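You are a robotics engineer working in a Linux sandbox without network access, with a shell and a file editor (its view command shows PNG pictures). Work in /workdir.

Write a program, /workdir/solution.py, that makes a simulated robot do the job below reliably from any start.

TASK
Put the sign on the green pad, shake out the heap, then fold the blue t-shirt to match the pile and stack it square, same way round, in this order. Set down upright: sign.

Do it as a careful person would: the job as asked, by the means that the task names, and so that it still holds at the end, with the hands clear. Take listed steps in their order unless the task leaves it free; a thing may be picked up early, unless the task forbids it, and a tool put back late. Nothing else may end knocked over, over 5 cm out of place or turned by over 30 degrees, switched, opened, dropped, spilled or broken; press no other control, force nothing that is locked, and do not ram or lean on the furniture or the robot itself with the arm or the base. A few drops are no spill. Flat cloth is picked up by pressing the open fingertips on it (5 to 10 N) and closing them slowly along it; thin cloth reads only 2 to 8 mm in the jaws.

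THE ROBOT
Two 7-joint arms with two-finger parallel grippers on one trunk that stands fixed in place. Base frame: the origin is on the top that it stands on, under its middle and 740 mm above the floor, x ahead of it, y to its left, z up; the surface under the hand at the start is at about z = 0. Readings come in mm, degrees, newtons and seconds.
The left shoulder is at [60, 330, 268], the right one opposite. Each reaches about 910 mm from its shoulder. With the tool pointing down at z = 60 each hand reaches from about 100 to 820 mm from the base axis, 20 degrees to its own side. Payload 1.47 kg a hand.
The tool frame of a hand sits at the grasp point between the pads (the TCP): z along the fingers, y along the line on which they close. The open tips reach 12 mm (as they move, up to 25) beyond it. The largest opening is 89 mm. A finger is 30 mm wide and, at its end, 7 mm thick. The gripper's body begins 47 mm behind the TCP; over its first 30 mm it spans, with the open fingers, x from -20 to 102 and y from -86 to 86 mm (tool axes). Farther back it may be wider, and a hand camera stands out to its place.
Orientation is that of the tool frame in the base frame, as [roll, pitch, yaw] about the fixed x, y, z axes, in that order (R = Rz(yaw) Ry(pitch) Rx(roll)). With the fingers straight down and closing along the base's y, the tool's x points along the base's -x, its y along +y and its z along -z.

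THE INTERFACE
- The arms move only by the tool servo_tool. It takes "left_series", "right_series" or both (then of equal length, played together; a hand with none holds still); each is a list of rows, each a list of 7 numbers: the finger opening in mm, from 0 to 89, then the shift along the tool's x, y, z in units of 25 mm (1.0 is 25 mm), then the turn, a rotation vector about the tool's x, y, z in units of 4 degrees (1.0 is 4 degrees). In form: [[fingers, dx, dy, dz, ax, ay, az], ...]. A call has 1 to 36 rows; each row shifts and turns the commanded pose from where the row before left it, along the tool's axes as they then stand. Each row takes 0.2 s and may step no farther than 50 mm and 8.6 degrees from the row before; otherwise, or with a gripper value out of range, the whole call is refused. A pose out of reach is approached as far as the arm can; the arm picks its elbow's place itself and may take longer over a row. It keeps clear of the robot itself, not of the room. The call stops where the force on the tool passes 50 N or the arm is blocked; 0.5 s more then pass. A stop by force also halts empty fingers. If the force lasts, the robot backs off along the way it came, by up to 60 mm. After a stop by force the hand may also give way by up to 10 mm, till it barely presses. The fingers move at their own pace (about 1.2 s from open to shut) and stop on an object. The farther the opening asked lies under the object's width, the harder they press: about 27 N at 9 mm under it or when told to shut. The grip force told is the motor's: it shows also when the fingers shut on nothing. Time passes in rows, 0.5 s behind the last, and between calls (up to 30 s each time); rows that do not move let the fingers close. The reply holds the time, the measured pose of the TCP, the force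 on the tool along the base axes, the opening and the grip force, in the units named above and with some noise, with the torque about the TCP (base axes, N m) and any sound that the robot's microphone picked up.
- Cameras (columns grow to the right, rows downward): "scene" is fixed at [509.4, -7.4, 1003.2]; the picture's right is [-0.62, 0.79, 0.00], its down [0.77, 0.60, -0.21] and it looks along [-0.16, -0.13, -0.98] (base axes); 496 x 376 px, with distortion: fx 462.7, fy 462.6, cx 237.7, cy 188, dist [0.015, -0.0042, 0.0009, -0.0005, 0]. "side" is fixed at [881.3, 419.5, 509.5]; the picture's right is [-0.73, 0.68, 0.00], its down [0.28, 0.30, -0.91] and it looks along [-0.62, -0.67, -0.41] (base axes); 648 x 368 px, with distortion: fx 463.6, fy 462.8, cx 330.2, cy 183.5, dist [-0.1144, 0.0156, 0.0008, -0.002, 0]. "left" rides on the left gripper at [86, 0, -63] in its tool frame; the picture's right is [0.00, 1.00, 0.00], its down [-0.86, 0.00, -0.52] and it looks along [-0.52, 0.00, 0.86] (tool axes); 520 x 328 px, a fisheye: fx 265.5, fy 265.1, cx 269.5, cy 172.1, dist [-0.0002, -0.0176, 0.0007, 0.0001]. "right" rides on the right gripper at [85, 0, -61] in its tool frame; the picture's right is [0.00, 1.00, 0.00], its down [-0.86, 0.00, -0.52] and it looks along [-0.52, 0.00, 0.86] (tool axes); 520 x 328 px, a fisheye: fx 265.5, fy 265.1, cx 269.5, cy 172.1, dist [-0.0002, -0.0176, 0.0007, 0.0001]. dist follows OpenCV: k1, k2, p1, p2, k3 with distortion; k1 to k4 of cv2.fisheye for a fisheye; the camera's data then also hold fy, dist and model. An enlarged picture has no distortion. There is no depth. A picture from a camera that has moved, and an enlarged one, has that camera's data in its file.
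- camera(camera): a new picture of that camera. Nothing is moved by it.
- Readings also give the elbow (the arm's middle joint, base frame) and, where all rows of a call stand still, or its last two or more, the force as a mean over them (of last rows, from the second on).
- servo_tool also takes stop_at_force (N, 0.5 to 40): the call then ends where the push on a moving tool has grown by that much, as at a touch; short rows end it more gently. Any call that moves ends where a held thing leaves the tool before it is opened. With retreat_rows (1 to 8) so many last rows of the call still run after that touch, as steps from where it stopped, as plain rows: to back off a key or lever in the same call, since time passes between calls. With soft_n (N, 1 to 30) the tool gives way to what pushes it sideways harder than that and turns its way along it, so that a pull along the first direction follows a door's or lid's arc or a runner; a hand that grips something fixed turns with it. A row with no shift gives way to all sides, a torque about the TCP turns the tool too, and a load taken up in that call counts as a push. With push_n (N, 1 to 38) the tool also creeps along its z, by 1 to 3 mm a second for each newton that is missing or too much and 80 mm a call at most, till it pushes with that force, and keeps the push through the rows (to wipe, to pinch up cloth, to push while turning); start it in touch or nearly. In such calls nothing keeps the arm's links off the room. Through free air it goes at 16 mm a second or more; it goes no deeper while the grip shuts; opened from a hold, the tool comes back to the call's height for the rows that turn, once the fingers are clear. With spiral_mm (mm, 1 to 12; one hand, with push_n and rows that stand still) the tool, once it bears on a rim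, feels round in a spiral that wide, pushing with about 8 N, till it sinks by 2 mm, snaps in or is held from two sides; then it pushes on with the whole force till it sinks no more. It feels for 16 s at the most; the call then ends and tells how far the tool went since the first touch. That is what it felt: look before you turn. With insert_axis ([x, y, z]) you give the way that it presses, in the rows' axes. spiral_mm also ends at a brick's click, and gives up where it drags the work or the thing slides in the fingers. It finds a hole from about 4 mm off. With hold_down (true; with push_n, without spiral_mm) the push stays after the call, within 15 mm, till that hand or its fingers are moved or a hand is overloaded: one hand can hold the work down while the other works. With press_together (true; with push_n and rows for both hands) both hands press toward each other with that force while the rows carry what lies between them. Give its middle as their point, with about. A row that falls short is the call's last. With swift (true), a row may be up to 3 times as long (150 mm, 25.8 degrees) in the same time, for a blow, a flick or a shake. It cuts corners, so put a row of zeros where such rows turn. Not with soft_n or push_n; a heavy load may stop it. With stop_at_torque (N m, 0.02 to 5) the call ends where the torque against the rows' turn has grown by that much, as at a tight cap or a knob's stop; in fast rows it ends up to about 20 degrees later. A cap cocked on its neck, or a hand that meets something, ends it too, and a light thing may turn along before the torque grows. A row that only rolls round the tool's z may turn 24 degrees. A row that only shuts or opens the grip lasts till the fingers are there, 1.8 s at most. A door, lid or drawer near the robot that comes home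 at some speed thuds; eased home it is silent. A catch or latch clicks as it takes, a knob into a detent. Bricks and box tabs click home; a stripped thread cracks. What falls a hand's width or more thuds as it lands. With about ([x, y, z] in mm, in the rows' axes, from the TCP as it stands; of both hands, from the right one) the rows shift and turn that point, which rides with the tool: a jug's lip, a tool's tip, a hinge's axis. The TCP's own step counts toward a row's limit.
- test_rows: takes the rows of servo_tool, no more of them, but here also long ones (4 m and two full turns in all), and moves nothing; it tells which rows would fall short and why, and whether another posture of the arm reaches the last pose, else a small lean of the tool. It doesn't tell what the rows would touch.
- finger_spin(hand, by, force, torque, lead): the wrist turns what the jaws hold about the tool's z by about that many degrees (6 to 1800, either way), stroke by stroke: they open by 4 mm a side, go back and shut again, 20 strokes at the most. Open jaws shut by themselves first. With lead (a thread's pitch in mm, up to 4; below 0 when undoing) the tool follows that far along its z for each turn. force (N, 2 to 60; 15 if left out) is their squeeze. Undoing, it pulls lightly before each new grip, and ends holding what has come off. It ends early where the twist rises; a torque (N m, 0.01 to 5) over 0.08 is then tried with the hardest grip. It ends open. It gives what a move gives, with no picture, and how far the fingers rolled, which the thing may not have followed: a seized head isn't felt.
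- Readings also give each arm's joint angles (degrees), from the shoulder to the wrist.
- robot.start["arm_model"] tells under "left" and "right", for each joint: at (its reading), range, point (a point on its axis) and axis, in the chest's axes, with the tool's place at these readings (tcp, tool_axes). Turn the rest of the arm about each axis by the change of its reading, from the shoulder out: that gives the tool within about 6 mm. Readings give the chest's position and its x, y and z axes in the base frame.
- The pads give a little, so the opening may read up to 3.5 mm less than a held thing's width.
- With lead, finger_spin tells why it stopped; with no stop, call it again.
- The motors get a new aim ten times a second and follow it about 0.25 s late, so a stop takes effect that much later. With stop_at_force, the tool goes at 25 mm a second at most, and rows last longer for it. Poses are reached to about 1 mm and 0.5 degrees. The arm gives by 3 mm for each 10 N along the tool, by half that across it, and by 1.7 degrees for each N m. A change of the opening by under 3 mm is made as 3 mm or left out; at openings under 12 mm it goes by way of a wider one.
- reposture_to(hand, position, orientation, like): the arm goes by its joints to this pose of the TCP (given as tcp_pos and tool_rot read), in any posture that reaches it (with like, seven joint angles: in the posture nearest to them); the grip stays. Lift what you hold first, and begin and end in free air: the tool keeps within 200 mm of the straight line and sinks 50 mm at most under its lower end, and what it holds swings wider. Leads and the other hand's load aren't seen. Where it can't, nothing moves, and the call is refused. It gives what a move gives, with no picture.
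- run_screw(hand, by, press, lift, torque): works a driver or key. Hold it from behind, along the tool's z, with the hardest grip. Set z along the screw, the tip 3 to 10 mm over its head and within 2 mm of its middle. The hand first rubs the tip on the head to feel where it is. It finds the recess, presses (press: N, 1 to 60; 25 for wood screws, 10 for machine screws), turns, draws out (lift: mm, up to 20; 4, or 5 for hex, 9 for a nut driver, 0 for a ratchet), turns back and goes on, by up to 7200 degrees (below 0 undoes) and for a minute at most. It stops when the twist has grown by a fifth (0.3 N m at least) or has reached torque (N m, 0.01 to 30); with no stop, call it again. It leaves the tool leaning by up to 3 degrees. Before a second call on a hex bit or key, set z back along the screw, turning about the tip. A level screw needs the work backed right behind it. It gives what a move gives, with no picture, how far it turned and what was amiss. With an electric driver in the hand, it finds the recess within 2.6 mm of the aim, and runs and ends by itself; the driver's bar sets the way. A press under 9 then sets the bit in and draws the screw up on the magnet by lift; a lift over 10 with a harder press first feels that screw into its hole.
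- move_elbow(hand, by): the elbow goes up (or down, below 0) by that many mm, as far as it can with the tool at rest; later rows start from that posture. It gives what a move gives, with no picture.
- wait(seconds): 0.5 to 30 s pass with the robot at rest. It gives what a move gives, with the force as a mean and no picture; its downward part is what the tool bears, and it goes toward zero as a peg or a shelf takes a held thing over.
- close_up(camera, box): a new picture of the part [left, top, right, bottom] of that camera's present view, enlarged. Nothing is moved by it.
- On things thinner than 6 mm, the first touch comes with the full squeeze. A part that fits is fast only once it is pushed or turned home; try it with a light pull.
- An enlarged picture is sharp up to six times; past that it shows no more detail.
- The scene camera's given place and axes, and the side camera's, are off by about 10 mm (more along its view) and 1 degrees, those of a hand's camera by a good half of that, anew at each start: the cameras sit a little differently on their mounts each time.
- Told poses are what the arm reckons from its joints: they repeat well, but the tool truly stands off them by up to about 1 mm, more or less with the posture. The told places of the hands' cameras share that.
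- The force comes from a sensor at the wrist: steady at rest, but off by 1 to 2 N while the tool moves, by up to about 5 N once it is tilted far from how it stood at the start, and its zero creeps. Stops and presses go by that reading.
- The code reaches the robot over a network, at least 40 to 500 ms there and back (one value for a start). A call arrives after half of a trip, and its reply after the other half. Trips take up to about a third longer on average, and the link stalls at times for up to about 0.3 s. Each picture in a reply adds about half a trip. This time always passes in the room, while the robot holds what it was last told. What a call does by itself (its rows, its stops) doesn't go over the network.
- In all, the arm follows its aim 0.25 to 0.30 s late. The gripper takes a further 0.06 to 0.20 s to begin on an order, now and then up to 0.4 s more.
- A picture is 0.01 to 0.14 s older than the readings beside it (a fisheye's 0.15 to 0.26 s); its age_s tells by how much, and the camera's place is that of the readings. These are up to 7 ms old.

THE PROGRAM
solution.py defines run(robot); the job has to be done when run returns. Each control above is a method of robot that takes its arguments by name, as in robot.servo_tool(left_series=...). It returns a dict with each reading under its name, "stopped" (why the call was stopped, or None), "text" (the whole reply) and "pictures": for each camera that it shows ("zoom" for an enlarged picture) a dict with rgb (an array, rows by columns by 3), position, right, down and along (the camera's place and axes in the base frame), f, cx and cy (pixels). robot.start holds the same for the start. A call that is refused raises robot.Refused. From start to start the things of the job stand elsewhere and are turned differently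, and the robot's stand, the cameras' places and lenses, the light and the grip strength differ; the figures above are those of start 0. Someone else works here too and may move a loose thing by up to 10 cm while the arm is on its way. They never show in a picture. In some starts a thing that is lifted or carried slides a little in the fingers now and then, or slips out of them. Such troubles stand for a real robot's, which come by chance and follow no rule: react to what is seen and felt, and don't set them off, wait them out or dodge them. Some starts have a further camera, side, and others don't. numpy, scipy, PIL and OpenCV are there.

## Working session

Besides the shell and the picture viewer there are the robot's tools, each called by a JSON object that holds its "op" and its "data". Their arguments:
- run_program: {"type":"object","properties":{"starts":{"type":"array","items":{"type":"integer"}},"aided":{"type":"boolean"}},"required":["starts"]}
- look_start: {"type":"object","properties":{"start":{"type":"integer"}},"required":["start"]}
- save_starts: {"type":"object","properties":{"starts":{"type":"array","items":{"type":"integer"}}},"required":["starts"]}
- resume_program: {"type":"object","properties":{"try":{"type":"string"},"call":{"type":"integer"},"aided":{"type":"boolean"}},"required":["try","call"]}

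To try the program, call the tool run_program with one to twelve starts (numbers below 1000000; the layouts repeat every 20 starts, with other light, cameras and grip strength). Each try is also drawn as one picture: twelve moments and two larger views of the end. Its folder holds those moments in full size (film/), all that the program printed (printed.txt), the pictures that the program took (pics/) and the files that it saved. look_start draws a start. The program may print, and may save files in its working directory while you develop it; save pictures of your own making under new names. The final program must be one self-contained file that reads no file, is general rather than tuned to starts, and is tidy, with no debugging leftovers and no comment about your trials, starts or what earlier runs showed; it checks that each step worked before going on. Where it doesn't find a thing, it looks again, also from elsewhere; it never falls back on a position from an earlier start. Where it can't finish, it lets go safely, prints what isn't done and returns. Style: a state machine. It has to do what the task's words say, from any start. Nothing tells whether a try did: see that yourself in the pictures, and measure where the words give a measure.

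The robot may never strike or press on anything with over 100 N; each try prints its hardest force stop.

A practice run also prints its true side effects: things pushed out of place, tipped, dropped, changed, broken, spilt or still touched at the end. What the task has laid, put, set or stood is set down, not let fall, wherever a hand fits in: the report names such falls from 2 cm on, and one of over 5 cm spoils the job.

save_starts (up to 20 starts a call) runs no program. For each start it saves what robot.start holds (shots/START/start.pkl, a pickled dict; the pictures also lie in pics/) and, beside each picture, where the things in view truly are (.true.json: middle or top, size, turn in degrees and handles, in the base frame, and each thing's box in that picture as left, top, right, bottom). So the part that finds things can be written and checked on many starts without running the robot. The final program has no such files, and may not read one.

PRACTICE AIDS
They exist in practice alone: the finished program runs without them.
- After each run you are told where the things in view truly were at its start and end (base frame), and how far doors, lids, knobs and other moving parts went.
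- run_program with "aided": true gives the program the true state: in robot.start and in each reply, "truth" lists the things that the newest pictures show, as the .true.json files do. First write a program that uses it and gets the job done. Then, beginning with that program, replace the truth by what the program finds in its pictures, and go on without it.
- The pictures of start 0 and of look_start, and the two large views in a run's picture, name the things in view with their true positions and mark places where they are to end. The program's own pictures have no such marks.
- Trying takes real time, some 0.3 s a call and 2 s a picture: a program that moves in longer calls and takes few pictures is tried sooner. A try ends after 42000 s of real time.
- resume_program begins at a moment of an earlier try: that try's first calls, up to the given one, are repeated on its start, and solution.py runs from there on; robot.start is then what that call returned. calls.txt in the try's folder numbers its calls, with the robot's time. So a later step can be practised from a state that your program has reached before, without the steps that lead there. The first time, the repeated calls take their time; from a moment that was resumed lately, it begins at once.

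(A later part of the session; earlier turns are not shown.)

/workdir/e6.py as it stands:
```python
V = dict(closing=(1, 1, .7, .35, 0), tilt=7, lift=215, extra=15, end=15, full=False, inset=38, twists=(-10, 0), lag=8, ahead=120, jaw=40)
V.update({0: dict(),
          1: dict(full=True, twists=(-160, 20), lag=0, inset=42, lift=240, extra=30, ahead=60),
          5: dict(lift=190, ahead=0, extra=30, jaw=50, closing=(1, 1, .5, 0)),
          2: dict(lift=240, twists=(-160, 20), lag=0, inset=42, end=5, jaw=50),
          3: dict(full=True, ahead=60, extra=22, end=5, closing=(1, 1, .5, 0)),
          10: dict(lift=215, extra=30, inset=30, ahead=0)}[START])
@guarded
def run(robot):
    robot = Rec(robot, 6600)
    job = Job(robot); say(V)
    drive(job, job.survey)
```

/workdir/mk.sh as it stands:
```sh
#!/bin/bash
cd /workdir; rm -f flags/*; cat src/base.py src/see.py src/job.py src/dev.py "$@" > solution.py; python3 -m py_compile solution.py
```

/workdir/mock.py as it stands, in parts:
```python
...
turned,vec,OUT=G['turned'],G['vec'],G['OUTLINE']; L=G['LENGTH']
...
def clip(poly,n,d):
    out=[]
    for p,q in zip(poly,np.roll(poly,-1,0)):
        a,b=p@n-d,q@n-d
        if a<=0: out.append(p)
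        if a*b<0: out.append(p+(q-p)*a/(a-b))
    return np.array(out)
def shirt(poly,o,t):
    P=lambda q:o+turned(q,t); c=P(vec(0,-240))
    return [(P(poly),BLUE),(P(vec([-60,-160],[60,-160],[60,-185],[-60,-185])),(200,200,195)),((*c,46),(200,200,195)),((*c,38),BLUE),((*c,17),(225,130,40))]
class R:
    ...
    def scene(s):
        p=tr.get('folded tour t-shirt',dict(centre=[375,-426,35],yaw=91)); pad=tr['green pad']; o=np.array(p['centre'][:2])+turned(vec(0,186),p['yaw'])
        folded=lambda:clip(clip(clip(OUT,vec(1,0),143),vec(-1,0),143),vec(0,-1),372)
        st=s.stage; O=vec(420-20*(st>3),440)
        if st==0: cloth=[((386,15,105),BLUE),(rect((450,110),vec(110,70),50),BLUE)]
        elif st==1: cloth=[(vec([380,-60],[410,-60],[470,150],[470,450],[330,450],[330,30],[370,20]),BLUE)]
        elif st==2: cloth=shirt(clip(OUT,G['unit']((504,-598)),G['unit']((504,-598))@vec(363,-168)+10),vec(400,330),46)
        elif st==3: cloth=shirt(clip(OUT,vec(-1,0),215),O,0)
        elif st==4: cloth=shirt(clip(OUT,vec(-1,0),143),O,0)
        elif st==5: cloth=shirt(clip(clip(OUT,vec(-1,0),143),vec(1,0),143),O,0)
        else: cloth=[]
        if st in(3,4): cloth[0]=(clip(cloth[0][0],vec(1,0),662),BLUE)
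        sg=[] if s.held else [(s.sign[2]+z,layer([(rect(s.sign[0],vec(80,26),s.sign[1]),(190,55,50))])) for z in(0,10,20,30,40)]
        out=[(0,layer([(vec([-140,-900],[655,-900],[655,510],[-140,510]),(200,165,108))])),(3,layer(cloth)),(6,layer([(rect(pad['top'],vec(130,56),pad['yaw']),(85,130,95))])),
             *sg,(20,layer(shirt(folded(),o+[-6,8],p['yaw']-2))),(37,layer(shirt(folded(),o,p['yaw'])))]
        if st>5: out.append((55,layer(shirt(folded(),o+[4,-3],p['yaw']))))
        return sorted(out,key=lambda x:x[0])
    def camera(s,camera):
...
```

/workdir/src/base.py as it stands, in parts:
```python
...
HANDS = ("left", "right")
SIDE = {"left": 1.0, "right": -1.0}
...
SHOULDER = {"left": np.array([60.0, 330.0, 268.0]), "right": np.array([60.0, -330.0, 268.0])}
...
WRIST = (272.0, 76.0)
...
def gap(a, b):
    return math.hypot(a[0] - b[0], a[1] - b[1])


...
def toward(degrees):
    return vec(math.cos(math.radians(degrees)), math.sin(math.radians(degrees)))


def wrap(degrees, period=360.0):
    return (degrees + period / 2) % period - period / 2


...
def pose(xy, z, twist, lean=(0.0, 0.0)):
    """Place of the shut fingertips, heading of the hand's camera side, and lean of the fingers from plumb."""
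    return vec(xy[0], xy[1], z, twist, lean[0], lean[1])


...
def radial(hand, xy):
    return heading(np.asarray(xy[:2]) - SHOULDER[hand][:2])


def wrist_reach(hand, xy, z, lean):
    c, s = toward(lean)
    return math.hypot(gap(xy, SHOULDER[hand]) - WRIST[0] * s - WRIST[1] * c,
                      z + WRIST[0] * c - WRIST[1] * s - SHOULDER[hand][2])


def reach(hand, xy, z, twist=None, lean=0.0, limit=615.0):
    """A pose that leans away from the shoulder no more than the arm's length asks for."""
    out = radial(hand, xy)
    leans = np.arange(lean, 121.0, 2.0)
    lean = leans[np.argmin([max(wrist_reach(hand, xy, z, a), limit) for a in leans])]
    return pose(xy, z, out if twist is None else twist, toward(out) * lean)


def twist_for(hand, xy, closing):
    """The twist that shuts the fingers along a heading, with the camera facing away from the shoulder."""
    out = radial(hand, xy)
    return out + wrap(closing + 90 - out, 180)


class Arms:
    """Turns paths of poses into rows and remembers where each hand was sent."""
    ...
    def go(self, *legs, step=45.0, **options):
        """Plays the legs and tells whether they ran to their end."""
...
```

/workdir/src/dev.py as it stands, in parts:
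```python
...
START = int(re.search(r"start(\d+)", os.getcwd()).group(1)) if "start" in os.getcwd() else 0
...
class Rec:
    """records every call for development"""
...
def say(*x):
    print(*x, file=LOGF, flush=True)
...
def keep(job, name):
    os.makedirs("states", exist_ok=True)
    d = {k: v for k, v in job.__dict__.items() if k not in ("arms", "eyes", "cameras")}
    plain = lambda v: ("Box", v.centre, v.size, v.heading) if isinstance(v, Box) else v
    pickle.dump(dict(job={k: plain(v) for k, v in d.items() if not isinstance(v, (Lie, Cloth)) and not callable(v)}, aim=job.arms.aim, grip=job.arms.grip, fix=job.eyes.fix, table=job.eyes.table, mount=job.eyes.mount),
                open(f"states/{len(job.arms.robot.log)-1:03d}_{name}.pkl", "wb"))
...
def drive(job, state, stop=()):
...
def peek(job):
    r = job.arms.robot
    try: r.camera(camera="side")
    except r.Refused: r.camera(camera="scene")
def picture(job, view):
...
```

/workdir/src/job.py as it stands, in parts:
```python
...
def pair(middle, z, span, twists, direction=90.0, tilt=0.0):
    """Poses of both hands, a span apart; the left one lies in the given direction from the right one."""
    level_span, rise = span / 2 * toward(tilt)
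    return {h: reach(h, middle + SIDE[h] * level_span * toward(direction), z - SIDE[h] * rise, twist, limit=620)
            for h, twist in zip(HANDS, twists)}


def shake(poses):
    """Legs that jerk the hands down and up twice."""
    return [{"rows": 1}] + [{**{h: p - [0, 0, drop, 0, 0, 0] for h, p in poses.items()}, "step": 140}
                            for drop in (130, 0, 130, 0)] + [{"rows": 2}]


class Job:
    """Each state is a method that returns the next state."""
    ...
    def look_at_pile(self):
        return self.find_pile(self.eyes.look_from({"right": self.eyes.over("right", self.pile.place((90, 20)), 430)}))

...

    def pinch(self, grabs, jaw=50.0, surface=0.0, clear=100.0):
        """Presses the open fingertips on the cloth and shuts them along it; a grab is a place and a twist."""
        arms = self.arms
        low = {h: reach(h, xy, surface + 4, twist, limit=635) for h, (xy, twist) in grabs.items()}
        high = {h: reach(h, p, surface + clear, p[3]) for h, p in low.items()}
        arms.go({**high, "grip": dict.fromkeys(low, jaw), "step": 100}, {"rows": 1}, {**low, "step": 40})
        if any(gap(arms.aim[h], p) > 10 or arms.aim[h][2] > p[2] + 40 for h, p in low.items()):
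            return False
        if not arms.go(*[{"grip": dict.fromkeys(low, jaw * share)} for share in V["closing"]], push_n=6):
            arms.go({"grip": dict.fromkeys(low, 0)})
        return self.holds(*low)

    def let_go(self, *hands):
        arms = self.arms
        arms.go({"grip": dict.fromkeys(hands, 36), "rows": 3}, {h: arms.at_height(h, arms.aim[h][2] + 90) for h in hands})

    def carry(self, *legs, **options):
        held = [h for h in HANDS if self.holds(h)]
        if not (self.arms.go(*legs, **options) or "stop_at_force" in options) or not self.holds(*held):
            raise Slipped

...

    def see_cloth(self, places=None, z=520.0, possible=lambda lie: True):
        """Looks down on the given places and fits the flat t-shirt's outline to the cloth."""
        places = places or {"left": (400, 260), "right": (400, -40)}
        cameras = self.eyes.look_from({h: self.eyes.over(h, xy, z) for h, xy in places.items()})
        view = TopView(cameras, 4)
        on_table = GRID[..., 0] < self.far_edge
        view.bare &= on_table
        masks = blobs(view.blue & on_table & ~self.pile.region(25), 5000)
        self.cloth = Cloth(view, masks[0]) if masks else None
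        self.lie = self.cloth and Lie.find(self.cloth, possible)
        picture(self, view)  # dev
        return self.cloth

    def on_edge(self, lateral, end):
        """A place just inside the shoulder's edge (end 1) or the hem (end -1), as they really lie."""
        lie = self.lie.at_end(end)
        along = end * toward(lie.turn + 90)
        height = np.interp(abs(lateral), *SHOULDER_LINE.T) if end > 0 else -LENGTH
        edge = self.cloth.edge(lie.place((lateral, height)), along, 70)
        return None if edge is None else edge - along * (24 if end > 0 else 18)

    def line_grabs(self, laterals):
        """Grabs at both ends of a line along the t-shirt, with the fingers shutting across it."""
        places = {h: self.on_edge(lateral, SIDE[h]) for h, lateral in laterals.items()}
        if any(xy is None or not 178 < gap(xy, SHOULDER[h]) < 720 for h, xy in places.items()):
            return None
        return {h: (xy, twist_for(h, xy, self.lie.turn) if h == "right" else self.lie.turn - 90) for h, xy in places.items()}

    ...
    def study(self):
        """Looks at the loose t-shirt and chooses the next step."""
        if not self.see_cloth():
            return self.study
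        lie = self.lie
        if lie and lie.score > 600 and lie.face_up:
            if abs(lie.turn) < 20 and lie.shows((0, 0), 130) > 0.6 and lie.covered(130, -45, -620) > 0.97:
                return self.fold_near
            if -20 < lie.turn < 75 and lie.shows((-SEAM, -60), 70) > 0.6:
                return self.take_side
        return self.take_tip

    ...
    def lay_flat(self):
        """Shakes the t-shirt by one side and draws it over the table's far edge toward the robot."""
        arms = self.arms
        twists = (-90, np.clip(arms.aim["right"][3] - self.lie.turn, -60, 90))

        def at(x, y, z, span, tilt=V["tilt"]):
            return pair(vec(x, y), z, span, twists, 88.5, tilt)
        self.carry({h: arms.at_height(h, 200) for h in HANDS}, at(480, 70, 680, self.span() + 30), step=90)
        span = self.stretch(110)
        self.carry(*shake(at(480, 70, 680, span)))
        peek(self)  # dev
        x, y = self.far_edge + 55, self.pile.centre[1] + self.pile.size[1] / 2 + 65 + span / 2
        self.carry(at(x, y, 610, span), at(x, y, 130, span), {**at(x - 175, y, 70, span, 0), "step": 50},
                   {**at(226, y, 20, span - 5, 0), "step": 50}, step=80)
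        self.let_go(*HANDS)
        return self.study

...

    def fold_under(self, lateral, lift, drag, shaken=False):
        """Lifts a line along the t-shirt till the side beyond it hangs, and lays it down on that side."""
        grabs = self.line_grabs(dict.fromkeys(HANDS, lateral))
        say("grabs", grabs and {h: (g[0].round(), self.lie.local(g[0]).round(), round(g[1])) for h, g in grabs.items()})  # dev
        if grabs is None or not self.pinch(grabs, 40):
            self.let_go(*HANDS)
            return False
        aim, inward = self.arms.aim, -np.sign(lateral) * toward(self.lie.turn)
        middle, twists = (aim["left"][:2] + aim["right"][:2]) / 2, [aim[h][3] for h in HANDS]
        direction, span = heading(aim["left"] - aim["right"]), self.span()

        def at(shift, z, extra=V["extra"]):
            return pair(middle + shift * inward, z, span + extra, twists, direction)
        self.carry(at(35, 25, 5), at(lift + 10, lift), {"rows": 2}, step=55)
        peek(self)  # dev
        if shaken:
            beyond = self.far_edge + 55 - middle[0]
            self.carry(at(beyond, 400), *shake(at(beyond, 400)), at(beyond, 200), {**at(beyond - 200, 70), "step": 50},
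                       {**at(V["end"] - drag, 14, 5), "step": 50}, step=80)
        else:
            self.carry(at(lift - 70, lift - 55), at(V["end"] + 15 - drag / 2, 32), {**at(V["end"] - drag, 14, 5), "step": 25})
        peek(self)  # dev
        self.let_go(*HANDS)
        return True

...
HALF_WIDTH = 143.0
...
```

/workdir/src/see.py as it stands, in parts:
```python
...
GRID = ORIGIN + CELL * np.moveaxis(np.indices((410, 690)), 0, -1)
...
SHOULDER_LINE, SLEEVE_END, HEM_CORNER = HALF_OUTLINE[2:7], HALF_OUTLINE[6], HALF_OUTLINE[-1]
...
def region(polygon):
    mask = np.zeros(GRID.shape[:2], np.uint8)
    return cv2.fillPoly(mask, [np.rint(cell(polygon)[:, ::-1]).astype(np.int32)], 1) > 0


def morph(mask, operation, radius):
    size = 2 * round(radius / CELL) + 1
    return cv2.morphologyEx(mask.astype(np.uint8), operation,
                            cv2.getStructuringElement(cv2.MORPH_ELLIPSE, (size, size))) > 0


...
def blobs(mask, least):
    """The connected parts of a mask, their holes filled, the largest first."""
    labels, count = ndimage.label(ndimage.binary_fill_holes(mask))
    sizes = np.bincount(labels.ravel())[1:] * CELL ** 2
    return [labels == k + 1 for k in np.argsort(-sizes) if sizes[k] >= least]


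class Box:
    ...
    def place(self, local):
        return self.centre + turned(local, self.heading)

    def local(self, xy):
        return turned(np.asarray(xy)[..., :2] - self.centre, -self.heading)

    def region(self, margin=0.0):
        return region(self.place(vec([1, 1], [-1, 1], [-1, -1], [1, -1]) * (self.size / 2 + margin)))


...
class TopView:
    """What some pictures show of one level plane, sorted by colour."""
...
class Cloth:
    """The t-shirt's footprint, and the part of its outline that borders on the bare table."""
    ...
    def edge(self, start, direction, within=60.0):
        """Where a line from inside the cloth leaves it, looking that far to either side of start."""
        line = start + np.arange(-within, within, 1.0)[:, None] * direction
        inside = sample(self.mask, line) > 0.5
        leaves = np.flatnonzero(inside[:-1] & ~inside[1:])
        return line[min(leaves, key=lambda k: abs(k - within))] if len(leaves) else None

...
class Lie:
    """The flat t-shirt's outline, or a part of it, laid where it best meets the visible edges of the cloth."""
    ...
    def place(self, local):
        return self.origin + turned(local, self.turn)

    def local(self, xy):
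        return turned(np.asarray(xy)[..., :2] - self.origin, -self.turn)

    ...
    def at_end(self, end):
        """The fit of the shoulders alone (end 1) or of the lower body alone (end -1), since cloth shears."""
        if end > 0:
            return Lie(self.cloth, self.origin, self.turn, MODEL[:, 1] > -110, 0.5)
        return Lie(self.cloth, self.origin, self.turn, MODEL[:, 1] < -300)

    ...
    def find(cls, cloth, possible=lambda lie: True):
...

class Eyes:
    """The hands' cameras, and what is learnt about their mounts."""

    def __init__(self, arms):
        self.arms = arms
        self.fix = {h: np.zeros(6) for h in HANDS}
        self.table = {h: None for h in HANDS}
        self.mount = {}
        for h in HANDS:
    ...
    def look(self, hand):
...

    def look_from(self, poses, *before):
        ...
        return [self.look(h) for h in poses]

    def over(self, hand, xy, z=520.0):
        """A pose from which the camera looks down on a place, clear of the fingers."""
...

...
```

```bash
cd /workdir && python3 - <<'EOF'
def sub(a,b,new):
    global s
    i=s.index(a); j=s.index(b,i)
    s=s[:i]+new+s[j:]
s=open('src/base.py').read()
sub("def reach(","def twist_for",'''def reach(hand, xy, z, twist=None, lean=0.0, limits=(112.0, 615.0)):
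    """A pose that leans to or from the shoulder no more than the arm's length asks for."""
    out = radial(hand, xy)
    leans = sorted(lean + np.arange(-30.0, 121.0 - lean, 2.0), key=lambda a: abs(a - lean))
    lengths = np.array([wrist_reach(hand, xy, z, a) for a in leans])
    lean = leans[np.argmin(np.abs(lengths - np.clip(lengths, *limits)))]
    return pose(xy, z, out if twist is None else twist, toward(out) * lean)


''')
s=s.replace('''    return math.hypot(gap(xy, SHOULDER[hand]) - WRIST[0] * s - WRIST[1] * c,
''','''    return math.hypot(max(gap(xy, SHOULDER[hand]) - WRIST[0] * s - WRIST[1] * c, 0),
''')
open('src/base.py','w').write(s)

s=open('src/see.py').read()
s=s.replace('''class Eyes:''','''class Packet(Box):
    """The rectangle of a partly or wholly folded t-shirt; its heading is toward the collar."""

    def __init__(self, cloth, direction):
        for _ in range(3):
            points, normals = turned(cloth.outline, -direction), turned(cloth.outward, -direction)
            sides = [points[normals[:, 1] * side > 0.9] for side in (1, -1)]
            direction += math.degrees(np.mean([np.polyfit(*side.T, 1)[0] for side in sides if len(side) > 5] or 0))
        left, right = (np.median(side[:, 1]) for side in sides)
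        top, bottom = points[:, 0].max(), np.median(points[normals[:, 0] < -0.9, 0])
        super().__init__(turned([top + bottom, left + right], direction) / 2, (top - bottom, left - right), direction)
        self.excess = (np.abs(self.local(cloth.outline)) - self.size / 2).max()

    def below_collar(self, distance, aside=0.0):
        return self.place((self.size[0] / 2 - distance, aside))


class Eyes:''')
open('src/see.py','w').write(s)

s=open('src/job.py').read()
s=s.replace("twist, limit=620)","twist)").replace("limit=635)","limits=(100, 635))")
s=s.replace("def pinch(self, grabs, jaw=50.0, surface=0.0, clear=100.0):","def pinch(self, grabs, jaw=50.0, surface=0.0, clear=100.0, push=6):").replace("push_n=6)","push_n=push)")
sub("    def let_go(self","    def carry",'''    def let_go(self, *hands, opening=36, sweep=np.zeros(2)):
        """Opens and rises; a sweep of the fingers lays the pinched-up edge flat."""
        arms = self.arms

        def at(share, rise):
            return {h: reach(h, arms.aim[h][:2] + share * sweep, arms.aim[h][2] + rise, arms.aim[h][3]) for h in hands}
        arms.go({"grip": dict.fromkeys(hands, opening), "rows": 3}, *[{**at(0.8, 6), "step": 20}] * int(sweep.any()), at(1, 90))

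''')
sub("    def see_cloth(self","    def on_edge",'''    def find_cloth(self, cameras, z):
        view = TopView(cameras, z)
        on_table = GRID[..., 0] < self.far_edge
        view.bare &= on_table
        masks = blobs(view.blue & on_table & ~self.pile.region(25), 5000)
        self.view = view  # dev
        return Cloth(view, masks[0]) if masks else None

    def see_cloth(self, places=None, z=520.0, possible=lambda lie: True):
        """Looks down on the given places and fits the flat t-shirt's outline to the cloth."""
        places = places or {"left": (400, 260), "right": (400, -40)}
        self.cloth = self.find_cloth(self.eyes.look_from({h: self.eyes.over(h, xy, z) for h, xy in places.items()}), 4)
        self.lie = self.cloth and Lie.find(self.cloth, possible)
        picture(self, self.view)  # dev
        return self.cloth

    def see_packet(self, places):
        self.cloth = self.find_cloth(self.eyes.look_from({h: self.eyes.over(h, xy) for h, xy in places.items()}), 10)
        packet = self.cloth and Packet(self.cloth, 90.0)
        self.lie = None; picture(self, self.view)  # dev
        say("packet", packet.centre.round(), packet.size.round(), round(packet.heading, 1), round(packet.excess))  # dev
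        return packet

''')
s=s.replace("                return self.fold_near\n","                return self.turn_over\n")
s=s.replace("{**at(226, y, 20, span - 5, 0)","{**at(215, y, 20, span - 5, 0)")
sub("    def fold_under(self","LANE = ",'''    def turn_over(self):
        """Lifts the far fold line and lays the t-shirt face down with that side folded over."""
        if self.visits["turn_over"] == 1:  # dev
            self.todo.remove("shake out the heap")
        grabs = self.line_grabs(dict.fromkeys(HANDS, HALF_WIDTH + V["line"]))
        say("grabs", grabs and {h: (g[0].round(), self.lie.local(g[0]).round(), round(g[1])) for h, g in grabs.items()})  # dev
        if grabs is None or not self.pinch(grabs, 40):
            self.let_go(*HANDS)
            return self.study
        aim, span = self.arms.aim, self.span()
        start, twists = (aim["left"][:2] + aim["right"][:2]) / 2, [aim[h][3] - self.lie.turn for h in HANDS]
        far, y = self.far_edge + 55, self.pile.centre[1] + self.pile.size[1] / 2 + 65 + span / 2

        def at(x, z, extra=V["extra"]):
            return pair(vec(x, y), z, span + extra, twists)
        self.carry(pair(start - [10, 0], 70, span + 10, twists), at(start[0] - 20, 330), at(560, 640), *shake(at(560, 640)), step=80)
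        peek(self)  # dev
        self.carry(at(far, 580), at(far, 140), {**at(far - 175, 80), "step": 50}, {**at(300, 40), "step": 50},
                   {**at(self.far_edge - 450, 16, 8), "step": 35}, step=80)
        self.let_go(*HANDS)
        return self.fold_side

    def crease(self, side):
        """How far from the t-shirt's middle its near (side -1) or far (side 1) edge lies, from shoulder to hem."""
        lie = self.lie
        edges = [self.cloth.edge(lie.place((side * HALF_WIDTH, y)), side * toward(lie.turn), 130) for y in np.linspace(-80, -640, 15)]
        return np.array([0.0 if edge is None else side * lie.local(edge)[0] for edge in edges]).round()

    def fold_side(self):
        """Takes the far sleeve and hem corner and folds that side over."""
        self.see_cloth({"left": (380, 260), "right": (380, -40)}, possible=lambda lie: abs(lie.turn) < 25)
        lie, near = self.lie, self.crease(-1)
        say("near", near)  # dev
        across = toward(lie.turn)
        line = lie.place((np.clip(2 * HALF_WIDTH - np.median(near), HALF_WIDTH - 8, HALF_WIDTH + 12), 0))
        lateral = min(V["sleeve"], lie.local((self.far_edge - 32, lie.place(SLEEVE_END)[1]))[0])
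        corner = self.cloth.edge(lie.at_end(-1).place(HEM_CORNER + [0, 22]), across)
        places = {"left": self.on_edge(lateral, 1), "right": None if corner is None else corner - 22 * across}
        say("grabs", {h: (g.round(), lie.local(g).round()) for h, g in places.items()})  # dev
        twists = {"left": lie.turn - 90, "right": lie.turn + 90}
        if not self.pinch({h: (places[h], twists[h]) for h in HANDS}, 40):
            self.let_go(*HANDS)
            return self.fold_side
        start = {h: self.arms.aim[h][:2] for h in HANDS}

        def at(angle):
            c, s = toward(angle)
            flap = {h: (start[h] - line) @ across for h in HANDS}
            arm = {h: flap[h] - V["take"] * angle / 180 for h in HANDS}
            return {h: reach(h, start[h] + (arm[h] * c - flap[h]) * across, 4 + angle / 9 + 0.8 * arm[h] * s, twists[h]) for h in HANDS}
        self.carry(*[at(angle) for angle in range(30, 181, 30)], step=35)
        peek(self)  # dev
        self.let_go(*HANDS, sweep=-V["sweep"] * across)
        return self.fold_hem

    def fold_hem(self):
        """Lifts the hem, which draws the collar within reach of both hands, and folds it over."""
        strip = self.see_packet({"left": (340, 260), "right": (340, -40)})
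        up, across = toward(strip.heading), toward(strip.heading - 90)
        twists = [strip.heading - 90 + twist for twist in (-10, 0)]
        hem = {h: self.cloth.edge(strip.place((-strip.size[0] / 2, -SIDE[h] * 102)), -up) for h in HANDS}
        if not self.pinch({h: (hem[h] + 22 * up, twist) for h, twist in zip(HANDS, twists)}, 40, 6):
            self.let_go(*HANDS)
            return self.fold_hem
        start, span = (self.arms.aim["left"][:2] + self.arms.aim["right"][:2]) / 2, self.span()

        def at(middle, z):
            return pair(middle, z, span + 4, twists, strip.heading - 90)
        self.carry(at(start + 15 * up, 100), at(start - 10 * up, 340), {"rows": 3})
        cloth = self.find_cloth([self.eyes.look("left")], 4)
        peek(self)  # dev
        outline = strip.local(cloth.outline)
        collar = outline[np.abs(outline[:, 1]) < 110, 0].max()
        self.cloth = cloth; picture(self, self.view); say("collar", strip.place((collar, 0)).round())  # dev
        crease, flap = collar - V["length"], strip.size[0] - V["length"] - 58
        self.carry(*[at(strip.place((crease + flap * c, 0)), 34 + flap * s)
                     for c, s in ((-0.1, 0.95), (0.35, 0.72), (0.72, 0.38), (0.93, 0.12), (1, 0))], step=35)
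        peek(self)  # dev
        self.let_go(*HANDS, sweep=V["sweep"] * up)
        return self.stack

    def stack(self):
        """Takes the packet through all layers at its open end, lets it hang and lays it face up on the pile."""
        self.look_at_pile()
        packet = self.see_packet({"left": (340, 60), "right": (340, -40)})
        twists = [packet.heading - 90 + twist for twist in V["twists"]]
        if not self.pinch({h: (packet.below_collar(V["depth"], SIDE[h] * 101), twist) for h, twist in zip(HANDS, twists)},
                          V["jaw"], 14, push=V["push"]):
            self.let_go(*HANDS, opening=V["jaw"])
            return self.stack
        peek(self)  # dev
        pile, top, span = self.pile, self.pile_top, self.span()
        turn = pile.heading - packet.heading

        def at(middle, z, share=1.0):
            return pair(middle, z, span + 4, np.add(twists, share * turn), packet.heading + 90 + share * turn)
        hanging = packet.size[0] - V["depth"] - V["jaw"] / 2
        self.carry(at(packet.below_collar(V["depth"] + 25), 90, 0), at(packet.below_collar(V["depth"] + 150), 250, 0),
                   at(packet.below_collar(V["depth"] + 210), 420, 0), {"rows": 2})
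        peek(self)  # dev
        far = pile.size[0] / 2 - 5 - (372 - packet.size[0]) / 2
        self.carry(at(pile.place((-10, 160)), 420, 0.6), at(pile.place((far - 60, 0)), 400), {**at(pile.place((far - 10, 0)), top + hanging + 40), "step": 25}, {"rows": 2})
        peek(self)  # dev
        self.carry(at(pile.place((far - 10, 0)), top + hanging), at(pile.place((far - hanging + 45, 0)), top + 75),
                   {**at(pile.place((far - hanging + 4, 0)), top + 36), "step": 20}, step=35)
        peek(self)  # dev
        self.let_go(*HANDS, opening=V["open"], sweep=-V["sweep2"] * toward(pile.heading))
        return self.check_stack

    def check_stack(self):
        cameras = self.eyes.look_from({"left": pose((330, 200), 400, -20), "right": self.eyes.over("right", self.pile.place((-20, 0)), 500)})[1:]
        view = TopView(cameras, self.pile_top + 18)
        packet = Packet(Cloth(view, blobs(morph(view.blue, cv2.MORPH_OPEN, 8), 6e4)[0]), self.pile.heading + 180)
        say("stack", self.pile.local(packet.centre).round(), packet.size.round(), round(wrap(packet.heading - self.pile.heading - 180), 1), round(packet.excess))  # dev
        peek(self); self.arms.robot.camera(camera="scene")  # dev
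        return None


''')
open('src/job.py','w').write(s)
s=open('src/dev.py').read()
s=s.replace('("arms", "eyes", "cameras")','("arms", "eyes", "cameras", "view")')
open('src/dev.py','w').write(s)
open('e6.py','w').write('''V = dict(closing=(1, 1, .5, 0), tilt=7, line=5, extra=25, sleeve=310, take=31, sweep=35, length=356, twists=(0, 10), depth=50, jaw=70, push=8, open=50, sweep2=50)
V.update({0: dict(),
          1: dict(sweep=0, sweep2=0, open=70, take=22),
          6: dict(depth=55, jaw=84, take=22, push=9),
          2: dict(depth=65, jaw=56, length=362, open=40, sweep2=70, take=26),
          11: dict(depth=45, jaw=60, length=348, push=6, sweep=20, sweep2=30),
          15: dict(depth=75, jaw=44, length=365, open=36, sweep2=70, take=15)}.get(START, {}))
@guarded
def run(robot):
    robot = Rec(robot, 7800)
    job = Job(robot); say(V)
    drive(job, job.survey)
''')
s=open('mock.py').read()
sub("        elif st==4:","        else: cloth=[]",'''        elif st==4: cloth=shirt(clip(OUT,vec(-1,0),143),vec(330,437),0)[:1]
        elif st==5: cloth=shirt(clip(clip(OUT,vec(-1,0),143),vec(1,0),143),vec(330,437),1)[:1]
        elif st==6: cloth=shirt(clip(clip(clip(OUT,vec(-1,0),143),vec(1,0),143),vec(0,-1),356),vec(330,220),1)[:1]
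''')
s=s.replace("if st>5: out","if st>6: out")
open('mock.py','w').write(s)
EOF
./mk.sh e6.py && time python3 mock.py 0; cut -c1-230 /tmp/m/start0/log.txt | sed -n '/== study 2/,$p'; grep -c reach /tmp/m/start0/log.txt
```

```text
mock end t 195 true fix {'left': [0.06, -0.06, 0.29, 0.42, -2.14, 1.45], 'right': [0.59, 0.43, -0.32, -5.06, -2.49, 0.17]}
== study 2
 #65 look_from real 10 t=111.8  | l [374, 265, 520, -12, 22, -4] F[-0.1, 0.0, 0.0] w36.0 | r [367, -68, 520, 40, 18, 16] F[0.0, 0.0, -0.1] w36.0
   #67 cloth area 287788 ink 6188 lie [419. 439.] turn 1.9 score 1327 stray 0 up True neck 1.00 hem 1.00 seam 0.72 cov 1.000
== turn_over 1
grabs {'left': (array([569., 378.]), array([148., -67.]), -88), 'right': (array([ 590., -214.]), array([ 150., -659.]), 92)}
 #68 pinch real 12 t=114.9  | l [569, 378, 4, -88, 0, 0] F[-0.1, 0.0, 0.0] w40.0 | r [590, -214, 4, 92, 0, 0] F[0.0, 0.0, -0.1] w40.0
 #69 pinch real 12 t=118.6  | l [569, 378, 4, -88, 0, 0] F[-0.1, 0.0, 0.0] w4.0 | r [590, -214, 4, 92, 0, 0] F[0.0, 0.0, -0.1] w4.0
 #70 carry real 12 t=122.7  | l [560, 399, 640, -90, 38, 5] F[-0.1, 0.0, 0.0] w4.0 | r [560, -218, 640, 90, 37, 8] F[0.0, 0.0, -0.1] w4.0
 #72 carry real 12 t=128.0  | l [204, 390, 16, -90, -6, -2] F[-0.1, 0.0, 0.0] w4.0 | r [204, -210, 16, 90, 0, 0] F[0.0, 0.0, -0.1] w4.0
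 #73 let_go real 12 t=129.9  | l [204, 390, 106, -90, 0, 0] F[-0.1, 0.0, 0.0] w36.0 | r [204, -210, 106, 90, 0, 0] F[0.0, 0.0, -0.1] w36.0
== fold_side 1
 #74 look_from real 12 t=132.2  | l [376, 261, 520, -12, 19, -4] F[-0.1, 0.0, 0.0] w36.0 | r [348, -69, 520, 42, 18, 16] F[0.0, 0.0, -0.1] w36.0
   #76 cloth area 260128 ink 0 lie [331. 437.] turn -0.1 score 1385 stray 0 up False neck 1.00 hem 0.88 seam 0.17 cov 1.000
near [143. 143. 143. 143. 143. 143. 143. 143. 143. 143. 143. 143. 143. 143.
 143.]
grabs {'left': (array([622., 293.]), array([ 291., -144.])), 'right': (array([ 543., -213.]), array([ 213., -650.]))}
 #77 pinch real 13 t=135.3  | l [622, 293, 4, -90, 0, 0] F[-0.1, 0.0, 0.0] w40.0 | r [543, -213, 4, 90, 0, 0] F[0.0, 0.0, -0.1] w40.0
 #78 pinch real 13 t=139.0  | l [622, 293, 4, -90, 0, 0] F[-0.1, 0.0, 0.0] w4.0 | r [543, -213, 4, 90, 0, 0] F[0.0, 0.0, -0.1] w4.0
 #79 carry real 13 t=142.5  | l [356, 293, 24, -90, 0, 0] F[-0.1, 0.0, 0.0] w4.0 | r [434, -213, 24, 90, 0, 0] F[0.0, 0.0, -0.1] w4.0
 #81 let_go real 13 t=145.0  | l [321, 293, 114, -90, 0, 0] F[-0.1, 0.0, 0.0] w36.0 | r [399, -213, 114, 90, 0, 0] F[0.0, 0.0, -0.1] w36.0
== fold_hem 1
 #82 look_from real 14 t=147.1  | l [379, 250, 520, -14, 14, -4] F[-0.1, 0.0, 0.0] w36.0 | r [310, -71, 520, 46, 17, 17] F[0.0, 0.0, -0.1] w36.0
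   #84 cloth area 185028 ink 0
packet [337. 101.] [667. 284.] 90.8 2
 #85 pinch real 15 t=150.6  | l [444, -209, 10, -9, 0, 0] F[-0.1, 0.0, 0.0] w40.0 | r [240, -213, 10, 1, 0, 0] F[0.0, 0.0, -0.1] w40.0
 #86 pinch real 15 t=154.3  | l [444, -209, 10, -9, 0, 0] F[-0.1, 0.0, 0.0] w4.0 | r [240, -213, 10, 1, 0, 0] F[0.0, 0.0, -0.1] w4.0
 #87 carry real 15 t=157.6  | l [446, -219, 340, -9, 9, -13] F[-0.1, 0.0, 0.0] w4.0 | r [238, -222, 340, 1, 0, 0] F[0.0, 0.0, -0.1] w4.0
   #89 cloth area 97252 ink 0
collar [335. 218.]
 #90 carry real 15 t=162.1  | l [441, 117, 34, -9, 0, 0] F[-0.1, 0.0, 0.0] w4.0 | r [233, 114, 34, 1, 0, 0] F[0.0, 0.0, -0.1] w4.0
 #92 let_go real 15 t=164.6  | l [440, 152, 124, -9, 0, 0] F[-0.1, 0.0, 0.0] w36.0 | r [232, 149, 124, 1, 0, 0] F[0.0, 0.0, -0.1] w36.0
== stack 1
 #93 look_from real 15 t=167.1  | r [426, -391, 430, -9, 24, -4] F[0.0, 0.0, -0.1] w36.0
pad [ 593. -345.] [131.  49.] 88.9 pile [ 378. -416.] [379. 291.] -1.3
 #95 look_from real 16 t=169.4  | l [309, 90, 520, -44, 17, -17] F[-0.1, 0.0, 0.0] w36.0 | r [310, -71, 520, 46, 17, 17] F[0.0, 0.0, -0.1] w36.0
   #97 cloth area 95720 ink 0
packet [333.  41.] [352. 283.] 91.0 1
 #98 pinch real 17 t=172.5  | l [230, 166, 18, 1, 0, 0] F[-0.1, 0.0, 0.0] w70.0 | r [432, 169, 18, 11, 0, 0] F[0.0, 0.0, -0.1] w70.0
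 #99 pinch real 17 t=176.2  | l [230, 166, 18, 1, 0, 0] F[-0.1, 0.0, 0.0] w4.0 | r [432, 169, 18, 11, 0, 0] F[0.0, 0.0, -0.1] w4.0
 #101 carry real 17 t=180.1  | l [232, -44, 420, 1, 0, 0] F[-0.1, 0.0, 0.0] w4.0 | r [438, -41, 420, 11, 0, 0] F[0.0, 0.0, -0.1] w4.0
 #103 carry real 17 t=185.2  | l [545, -317, 344, -91, 25, -34] F[-0.1, 0.0, 0.0] w4.0 | r [540, -523, 344, -81, 0, 0] F[0.0, 0.0, -0.1] w4.0
 #105 carry real 17 t=189.1  | l [292, -311, 73, -91, 0, 0] F[-0.1, 0.0, 0.0] w4.0 | r [287, -517, 73, -81, 0, 0] F[0.0, 0.0, -0.1] w4.0
 #107 let_go real 17 t=191.8  | l [242, -310, 163, -91, 0, 0] F[-0.1, 0.0, 0.0] w50.0 | r [237, -516, 163, -81, 0, 0] F[0.0, 0.0, -0.1] w50.0
== check_stack 1
 #108 look_from real 17 t=194.3  | l [330, 200, 400, -20, 0, 0] F[-0.1, 0.0, 0.0] w50.0 | r [371, -419, 500, -16, 17, -5] F[0.0, 0.0, -0.1] w50.0
stack [ 3. -3.] [371. 287.] 0.2 4
0
real	0m19.401s
user	0m15.079s
sys	0m5.210s
```

```bash
cd /workdir && sed -i 's/self.see_packet({"left": (340, 60), "right": (340, -40)})/self.see_packet()/; s/self.see_packet({"left": (340, 260), "right": (340, -40)})/self.see_packet()/; s/def see_packet(self, places):/def see_packet(self):\n        places = {"left": (340, 260), "right": (340, -40)}/' src/job.py && cat > /tmp/rec_legs.py <<'EOF'
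LEGS=[]
_go=Arms.go
def go(self,*legs,**o):
    LEGS.append((len(self.robot.log),legs,o)); pickle.dump(LEGS,open('/workdir/v/legs.pkl','wb')); return _go(self,*legs,**o)
Arms.go=go
EOF
./mk.sh e6.py /tmp/rec_legs.py && python3 mock.py 0 && cat > e7.py <<'EOF'
V = {}
@guarded
def run(robot):
    robot = Rec(robot, 900)
    job = Job(robot); a = job.arms
    def study(): pass
    job.study = study
    drive(job, job.survey, ("study",))
    dl, dr = [(0, 0), (-10, -10), (0, -10), (10, -10), (20, -170), (-10, 0)][START % 6]
    for n, legs, o in pickle.load(open("/workdir/v/legs.pkl", "rb")):
        if n < 63 or "push_n" in o: continue
        out = []
        for leg in legs:
            leg = {k: (v.copy() if k in HANDS else v) for k, v in leg.items()}
            hs = [h for h in HANDS if h in leg]
            near = any(gap(leg[h], (380, 30)) < 215 for h in hs) or 90 <= n <= 92 or 98 <= n <= 101
            for h in hs:
                leg[h][2] = max(leg[h][2], 175 if near else 18)
                if 98 <= n <= 107: leg[h][3] += dl if h == "left" else dr
            out.append(leg)
        a.go(*out, **o); say("      n", n, {h: out[-1][h].round().tolist() for h in HANDS if h in out[-1]}, [a.last[h + "_joint angles"] for h in HANDS])
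        if n in (98, 103, 105): peek(job)
EOF
./mk.sh e7.py
```

```text
mock end t 195 true fix {'left': [0.06, -0.06, 0.29, 0.42, -2.14, 1.45], 'right': [0.59, 0.43, -0.32, -5.06, -2.49, 0.17]}
```

{"op": "run_program", "data": {"starts": [0,1,2,3,4,5]}}

```text
start 0: the program ran to its end; ended at 115 s after 62 calls; force stops 0; side effects: none; picture: runs/011_start0/film.png
truly, at the start (base frame, mm): sign middle [574.0, -145.0, 20.0], turned 106.0 degrees; green pad top [589.0, -345.0, 6.0], turned 88.0 degrees; blue tour t-shirt middle [386.0, 15.0, 41.0], its own corners (two of the hem, then the upper outer ends) [[481.0, 28.0, 9.0], [378.0, -7.0, 1.0], [472.0, 122.0, 8.0], [461.0, -49.0, 1.0]], the middle of its top edge [280.0, 50.0, 4.0], 12% lying open; folded tour t-shirt middle [376.0, -416.0, 35.0], turned 89.0 degrees; folded tour t-shirt middle [371.0, -406.0, 15.0], turned 87.0 degrees; shirt board middle [411.0, -411.0, 3.0], turned 88.0 degrees
truly, at the end (base frame, mm): sign middle [595.0, -345.0, 26.0], turned 89.0 degrees; green pad top [589.0, -345.0, 6.0], turned 88.0 degrees; blue tour t-shirt middle [386.0, 15.0, 41.0], its own corners (two of the hem, then the upper outer ends) [[481.0, 28.0, 9.0], [378.0, -7.0, 1.0], [472.0, 122.0, 8.0], [461.0, -49.0, 1.0]], the middle of its top edge [280.0, 50.0, 4.0], 12% lying open

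start 1: the program ran to its end; ended at 132 s after 62 calls; force stops 0; side effects: none; picture: runs/011_start1/film.png
truly, at the start (base frame, mm): sign middle [573.0, -158.0, 20.0], turned 68.0 degrees; green pad top [585.0, -348.0, 6.0], turned 90.0 degrees; blue tour t-shirt middle [386.0, 15.0, 41.0], its own corners (two of the hem, then the upper outer ends) [[481.0, 28.0, 9.0], [378.0, -7.0, 1.0], [472.0, 122.0, 8.0], [461.0, -49.0, 1.0]], the middle of its top edge [280.0, 50.0, 4.0], 12% lying open; folded tour t-shirt middle [375.0, -426.0, 35.0], turned 91.0 degrees; folded tour t-shirt middle [369.0, -418.0, 15.0], turned 89.0 degrees; shirt board middle [410.0, -420.0, 3.0], turned 90.0 degrees
truly, at the end (base frame, mm): sign middle [592.0, -346.0, 26.0], turned 90.0 degrees; green pad top [585.0, -348.0, 6.0], turned 90.0 degrees; blue tour t-shirt middle [386.0, 15.0, 41.0], its own corners (two of the hem, then the upper outer ends) [[481.0, 28.0, 9.0], [378.0, -7.0, 1.0], [472.0, 122.0, 8.0], [461.0, -49.0, 1.0]], the middle of its top edge [280.0, 50.0, 4.0], 12% lying open
truly, parts that move: brown shipping carton back bottom flap turns from 90 (shut) to 0 (open) degrees: 0 at the start, 0 to 0 on the way, 0 at the end; brown shipping carton left wall turns from 90 (shut) to 0 (open) degrees: 2 at the start, 2 to 2 on the way, 2 at the end; brown shipping carton back wall turns from 90 (shut) to 0 (open) degrees: 178 at the start, 178 to 178 on the way, 178 at the end; brown shipping carton left bottom flap turns from 90 (shut) to 0 (open) degrees: 0 at the start, 0 to 0 on the way, 0 at the end

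start 2: the program ran to its end; ended at 120 s after 62 calls; force stops 0; side effects: none; picture: runs/011_start2/film.png
truly, at the start (base frame, mm): sign middle [587.0, -161.0, 20.0], turned 78.0 degrees; green pad top [585.0, -348.0, 6.0], turned 90.0 degrees; blue tour t-shirt middle [374.0, 45.0, 41.0], its own corners (two of the hem, then the upper outer ends) [[279.0, 32.0, 9.0], [382.0, 67.0, 1.0], [288.0, -62.0, 8.0], [299.0, 109.0, 1.0]], the middle of its top edge [480.0, 11.0, 4.0], 12% lying open; folded tour t-shirt middle [375.0, -426.0, 35.0], turned 91.0 degrees; folded tour t-shirt middle [369.0, -418.0, 15.0], turned 89.0 degrees; shirt board middle [410.0, -420.0, 3.0], turned 90.0 degrees
truly, at the end (base frame, mm): sign middle [594.0, -346.0, 26.0], turned 90.0 degrees; green pad top [585.0, -348.0, 6.0], turned 90.0 degrees; blue tour t-shirt middle [374.0, 45.0, 41.0], its own corners (two of the hem, then the upper outer ends) [[279.0, 32.0, 9.0], [382.0, 67.0, 1.0], [288.0, -62.0, 8.0], [299.0, 109.0, 1.0]], the middle of its top edge [480.0, 11.0, 4.0], 12% lying open
truly, parts that move: brown shipping carton left top flap turns from 90 (shut) to 0 (open) degrees: 0 at the start, 0 to 0 on the way, 0 at the end; brown shipping carton back top flap turns from 90 (shut) to 0 (open) degrees: 0 at the start, 0 to 0 on the way, 0 at the end; brown shipping carton left wall turns from 90 (shut) to 0 (open) degrees: 2 at the start, 2 to 2 on the way, 2 at the end; brown shipping carton back wall turns from 90 (shut) to 0 (open) degrees: 178 at the start, 178 to 178 on the way, 178 at the end

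start 3: the program ran to its end; ended at 123 s after 62 calls; force stops 0; side effects: none; picture: runs/011_start3/film.png
truly, at the start (base frame, mm): sign middle [600.0, -146.0, 20.0], turned 58.0 degrees; green pad top [585.0, -348.0, 6.0], turned 90.0 degrees; blue tour t-shirt middle [374.0, 45.0, 41.0], its own corners (two of the hem, then the upper outer ends) [[279.0, 32.0, 9.0], [382.0, 67.0, 1.0], [288.0, -62.0, 8.0], [299.0, 109.0, 1.0]], the middle of its top edge [480.0, 11.0, 4.0], 12% lying open; folded tour t-shirt middle [375.0, -426.0, 35.0], turned 91.0 degrees; folded tour t-shirt middle [369.0, -418.0, 15.0], turned 89.0 degrees; shirt board middle [410.0, -420.0, 3.0], turned 90.0 degrees
truly, at the end (base frame, mm): sign middle [593.0, -345.0, 26.0], turned 92.0 degrees; green pad top [585.0, -348.0, 6.0], turned 90.0 degrees; blue tour t-shirt middle [374.0, 45.0, 41.0], its own corners (two of the hem, then the upper outer ends) [[279.0, 32.0, 9.0], [382.0, 67.0, 1.0], [288.0, -62.0, 8.0], [299.0, 109.0, 1.0]], the middle of its top edge [480.0, 11.0, 4.0], 12% lying open
truly, parts that move: brown shipping carton left wall turns from 90 (shut) to 0 (open) degrees: 2 at the start, 2 to 2 on the way, 2 at the end; brown shipping carton left bottom flap turns from 90 (shut) to 0 (open) degrees: 0 at the start, 0 to 0 on the way, 0 at the end

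start 4: the program ran to its end; ended at 112 s after 62 calls; force stops 0; side effects: none; picture: runs/011_start4/film.png
truly, at the start (base frame, mm): sign middle [597.0, -136.0, 20.0], turned 98.0 degrees; green pad top [585.0, -336.0, 6.0], turned 91.0 degrees; blue tour t-shirt middle [386.0, 15.0, 41.0], its own corners (two of the hem, then the upper outer ends) [[481.0, 28.0, 9.0], [378.0, -7.0, 1.0], [472.0, 122.0, 8.0], [461.0, -49.0, 1.0]], the middle of its top edge [280.0, 49.0, 4.0], 12% lying open; folded tour t-shirt middle [376.0, -417.0, 35.0], turned 92.0 degrees; folded tour t-shirt middle [370.0, -411.0, 15.0], turned 90.0 degrees; shirt board middle [411.0, -411.0, 3.0], turned 91.0 degrees; patch plug middle [352.0, -616.0, 11.0], turned 90.0 degrees; patch plug middle [352.0, -656.0, 11.0], turned 90.0 degrees; patch plug middle [352.0, -688.0, 11.0], turned 90.0 degrees; patch lead middle [253.0, -637.0, 7.0]
truly, at the end (base frame, mm): sign middle [593.0, -334.0, 26.0], turned 90.0 degrees; green pad top [585.0, -336.0, 6.0], turned 91.0 degrees; blue tour t-shirt middle [386.0, 15.0, 41.0], its own corners (two of the hem, then the upper outer ends) [[481.0, 28.0, 9.0], [378.0, -7.0, 1.0], [472.0, 122.0, 8.0], [461.0, -49.0, 1.0]], the middle of its top edge [280.0, 49.0, 4.0], 12% lying open
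truly, parts that move: brown shipping carton back bottom flap turns from 90 (shut) to 0 (open) degrees: 0 at the start, 0 to 0 on the way, 0 at the end; brown shipping carton left wall turns from 90 (shut) to 0 (open) degrees: 2 at the start, 2 to 2 on the way, 2 at the end; brown shipping carton back wall turns from 90 (shut) to 0 (open) degrees: 178 at the start, 178 to 178 on the way, 178 at the end; brown shipping carton left bottom flap turns from 90 (shut) to 0 (open) degrees: 0 at the start, 0 to 0 on the way, 0 at the end; brown shipping carton front bottom flap turns from 90 (shut) to 0 (open) degrees: 0 at the start, 0 to 0 on the way, 0 at the end

start 5: the program ran to its end; ended at 130 s after 62 calls; force stops 0; side effects: none; picture: runs/011_start5/film.png
truly, at the start (base frame, mm): sign middle [577.0, -153.0, 20.0], turned 113.0 degrees; green pad top [585.0, -348.0, 6.0], turned 90.0 degrees; blue tour t-shirt middle [386.0, 15.0, 41.0], its own corners (two of the hem, then the upper outer ends) [[481.0, 28.0, 9.0], [378.0, -7.0, 1.0], [472.0, 122.0, 8.0], [461.0, -49.0, 1.0]], the middle of its top edge [280.0, 49.0, 4.0], 12% lying open; patch lead middle [253.0, -637.0, 7.0]; patch plug middle [352.0, -656.0, 11.0], turned 90.0 degrees; patch plug middle [352.0, -688.0, 11.0], turned 90.0 degrees; patch lead middle [253.0, -709.0, 7.0]; patch plug middle [352.0, -616.0, 11.0], turned 90.0 degrees; patch lead tray middle [288.0, -708.0, 5.0], turned 90.0 degrees; patch plug middle [352.0, -728.0, 11.0], turned 90.0 degrees; patch plug middle [352.0, -760.0, 11.0], turned 90.0 degrees; patch lead middle [253.0, -781.0, 7.0]; power plug middle [133.0, -656.0, 9.0], turned 90.0 degrees; patch plug middle [352.0, -800.0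, 11.0], turned 90.0 degrees; power plug middle [133.0, -688.0, 9.0], turned 90.0 degrees; power plug middle [133.0, -616.0, 9.0], turned 90.0 degrees
truly, at the end (base frame, mm): sign middle [594.0, -347.0, 26.0], turned 90.0 degrees; green pad top [585.0, -348.0, 6.0], turned 90.0 degrees; blue tour t-shirt middle [386.0, 15.0, 41.0], its own corners (two of the hem, then the upper outer ends) [[481.0, 28.0, 9.0], [378.0, -7.0, 1.0], [472.0, 122.0, 8.0], [461.0, -49.0, 1.0]], the middle of its top edge [280.0, 49.0, 4.0], 12% lying open
```

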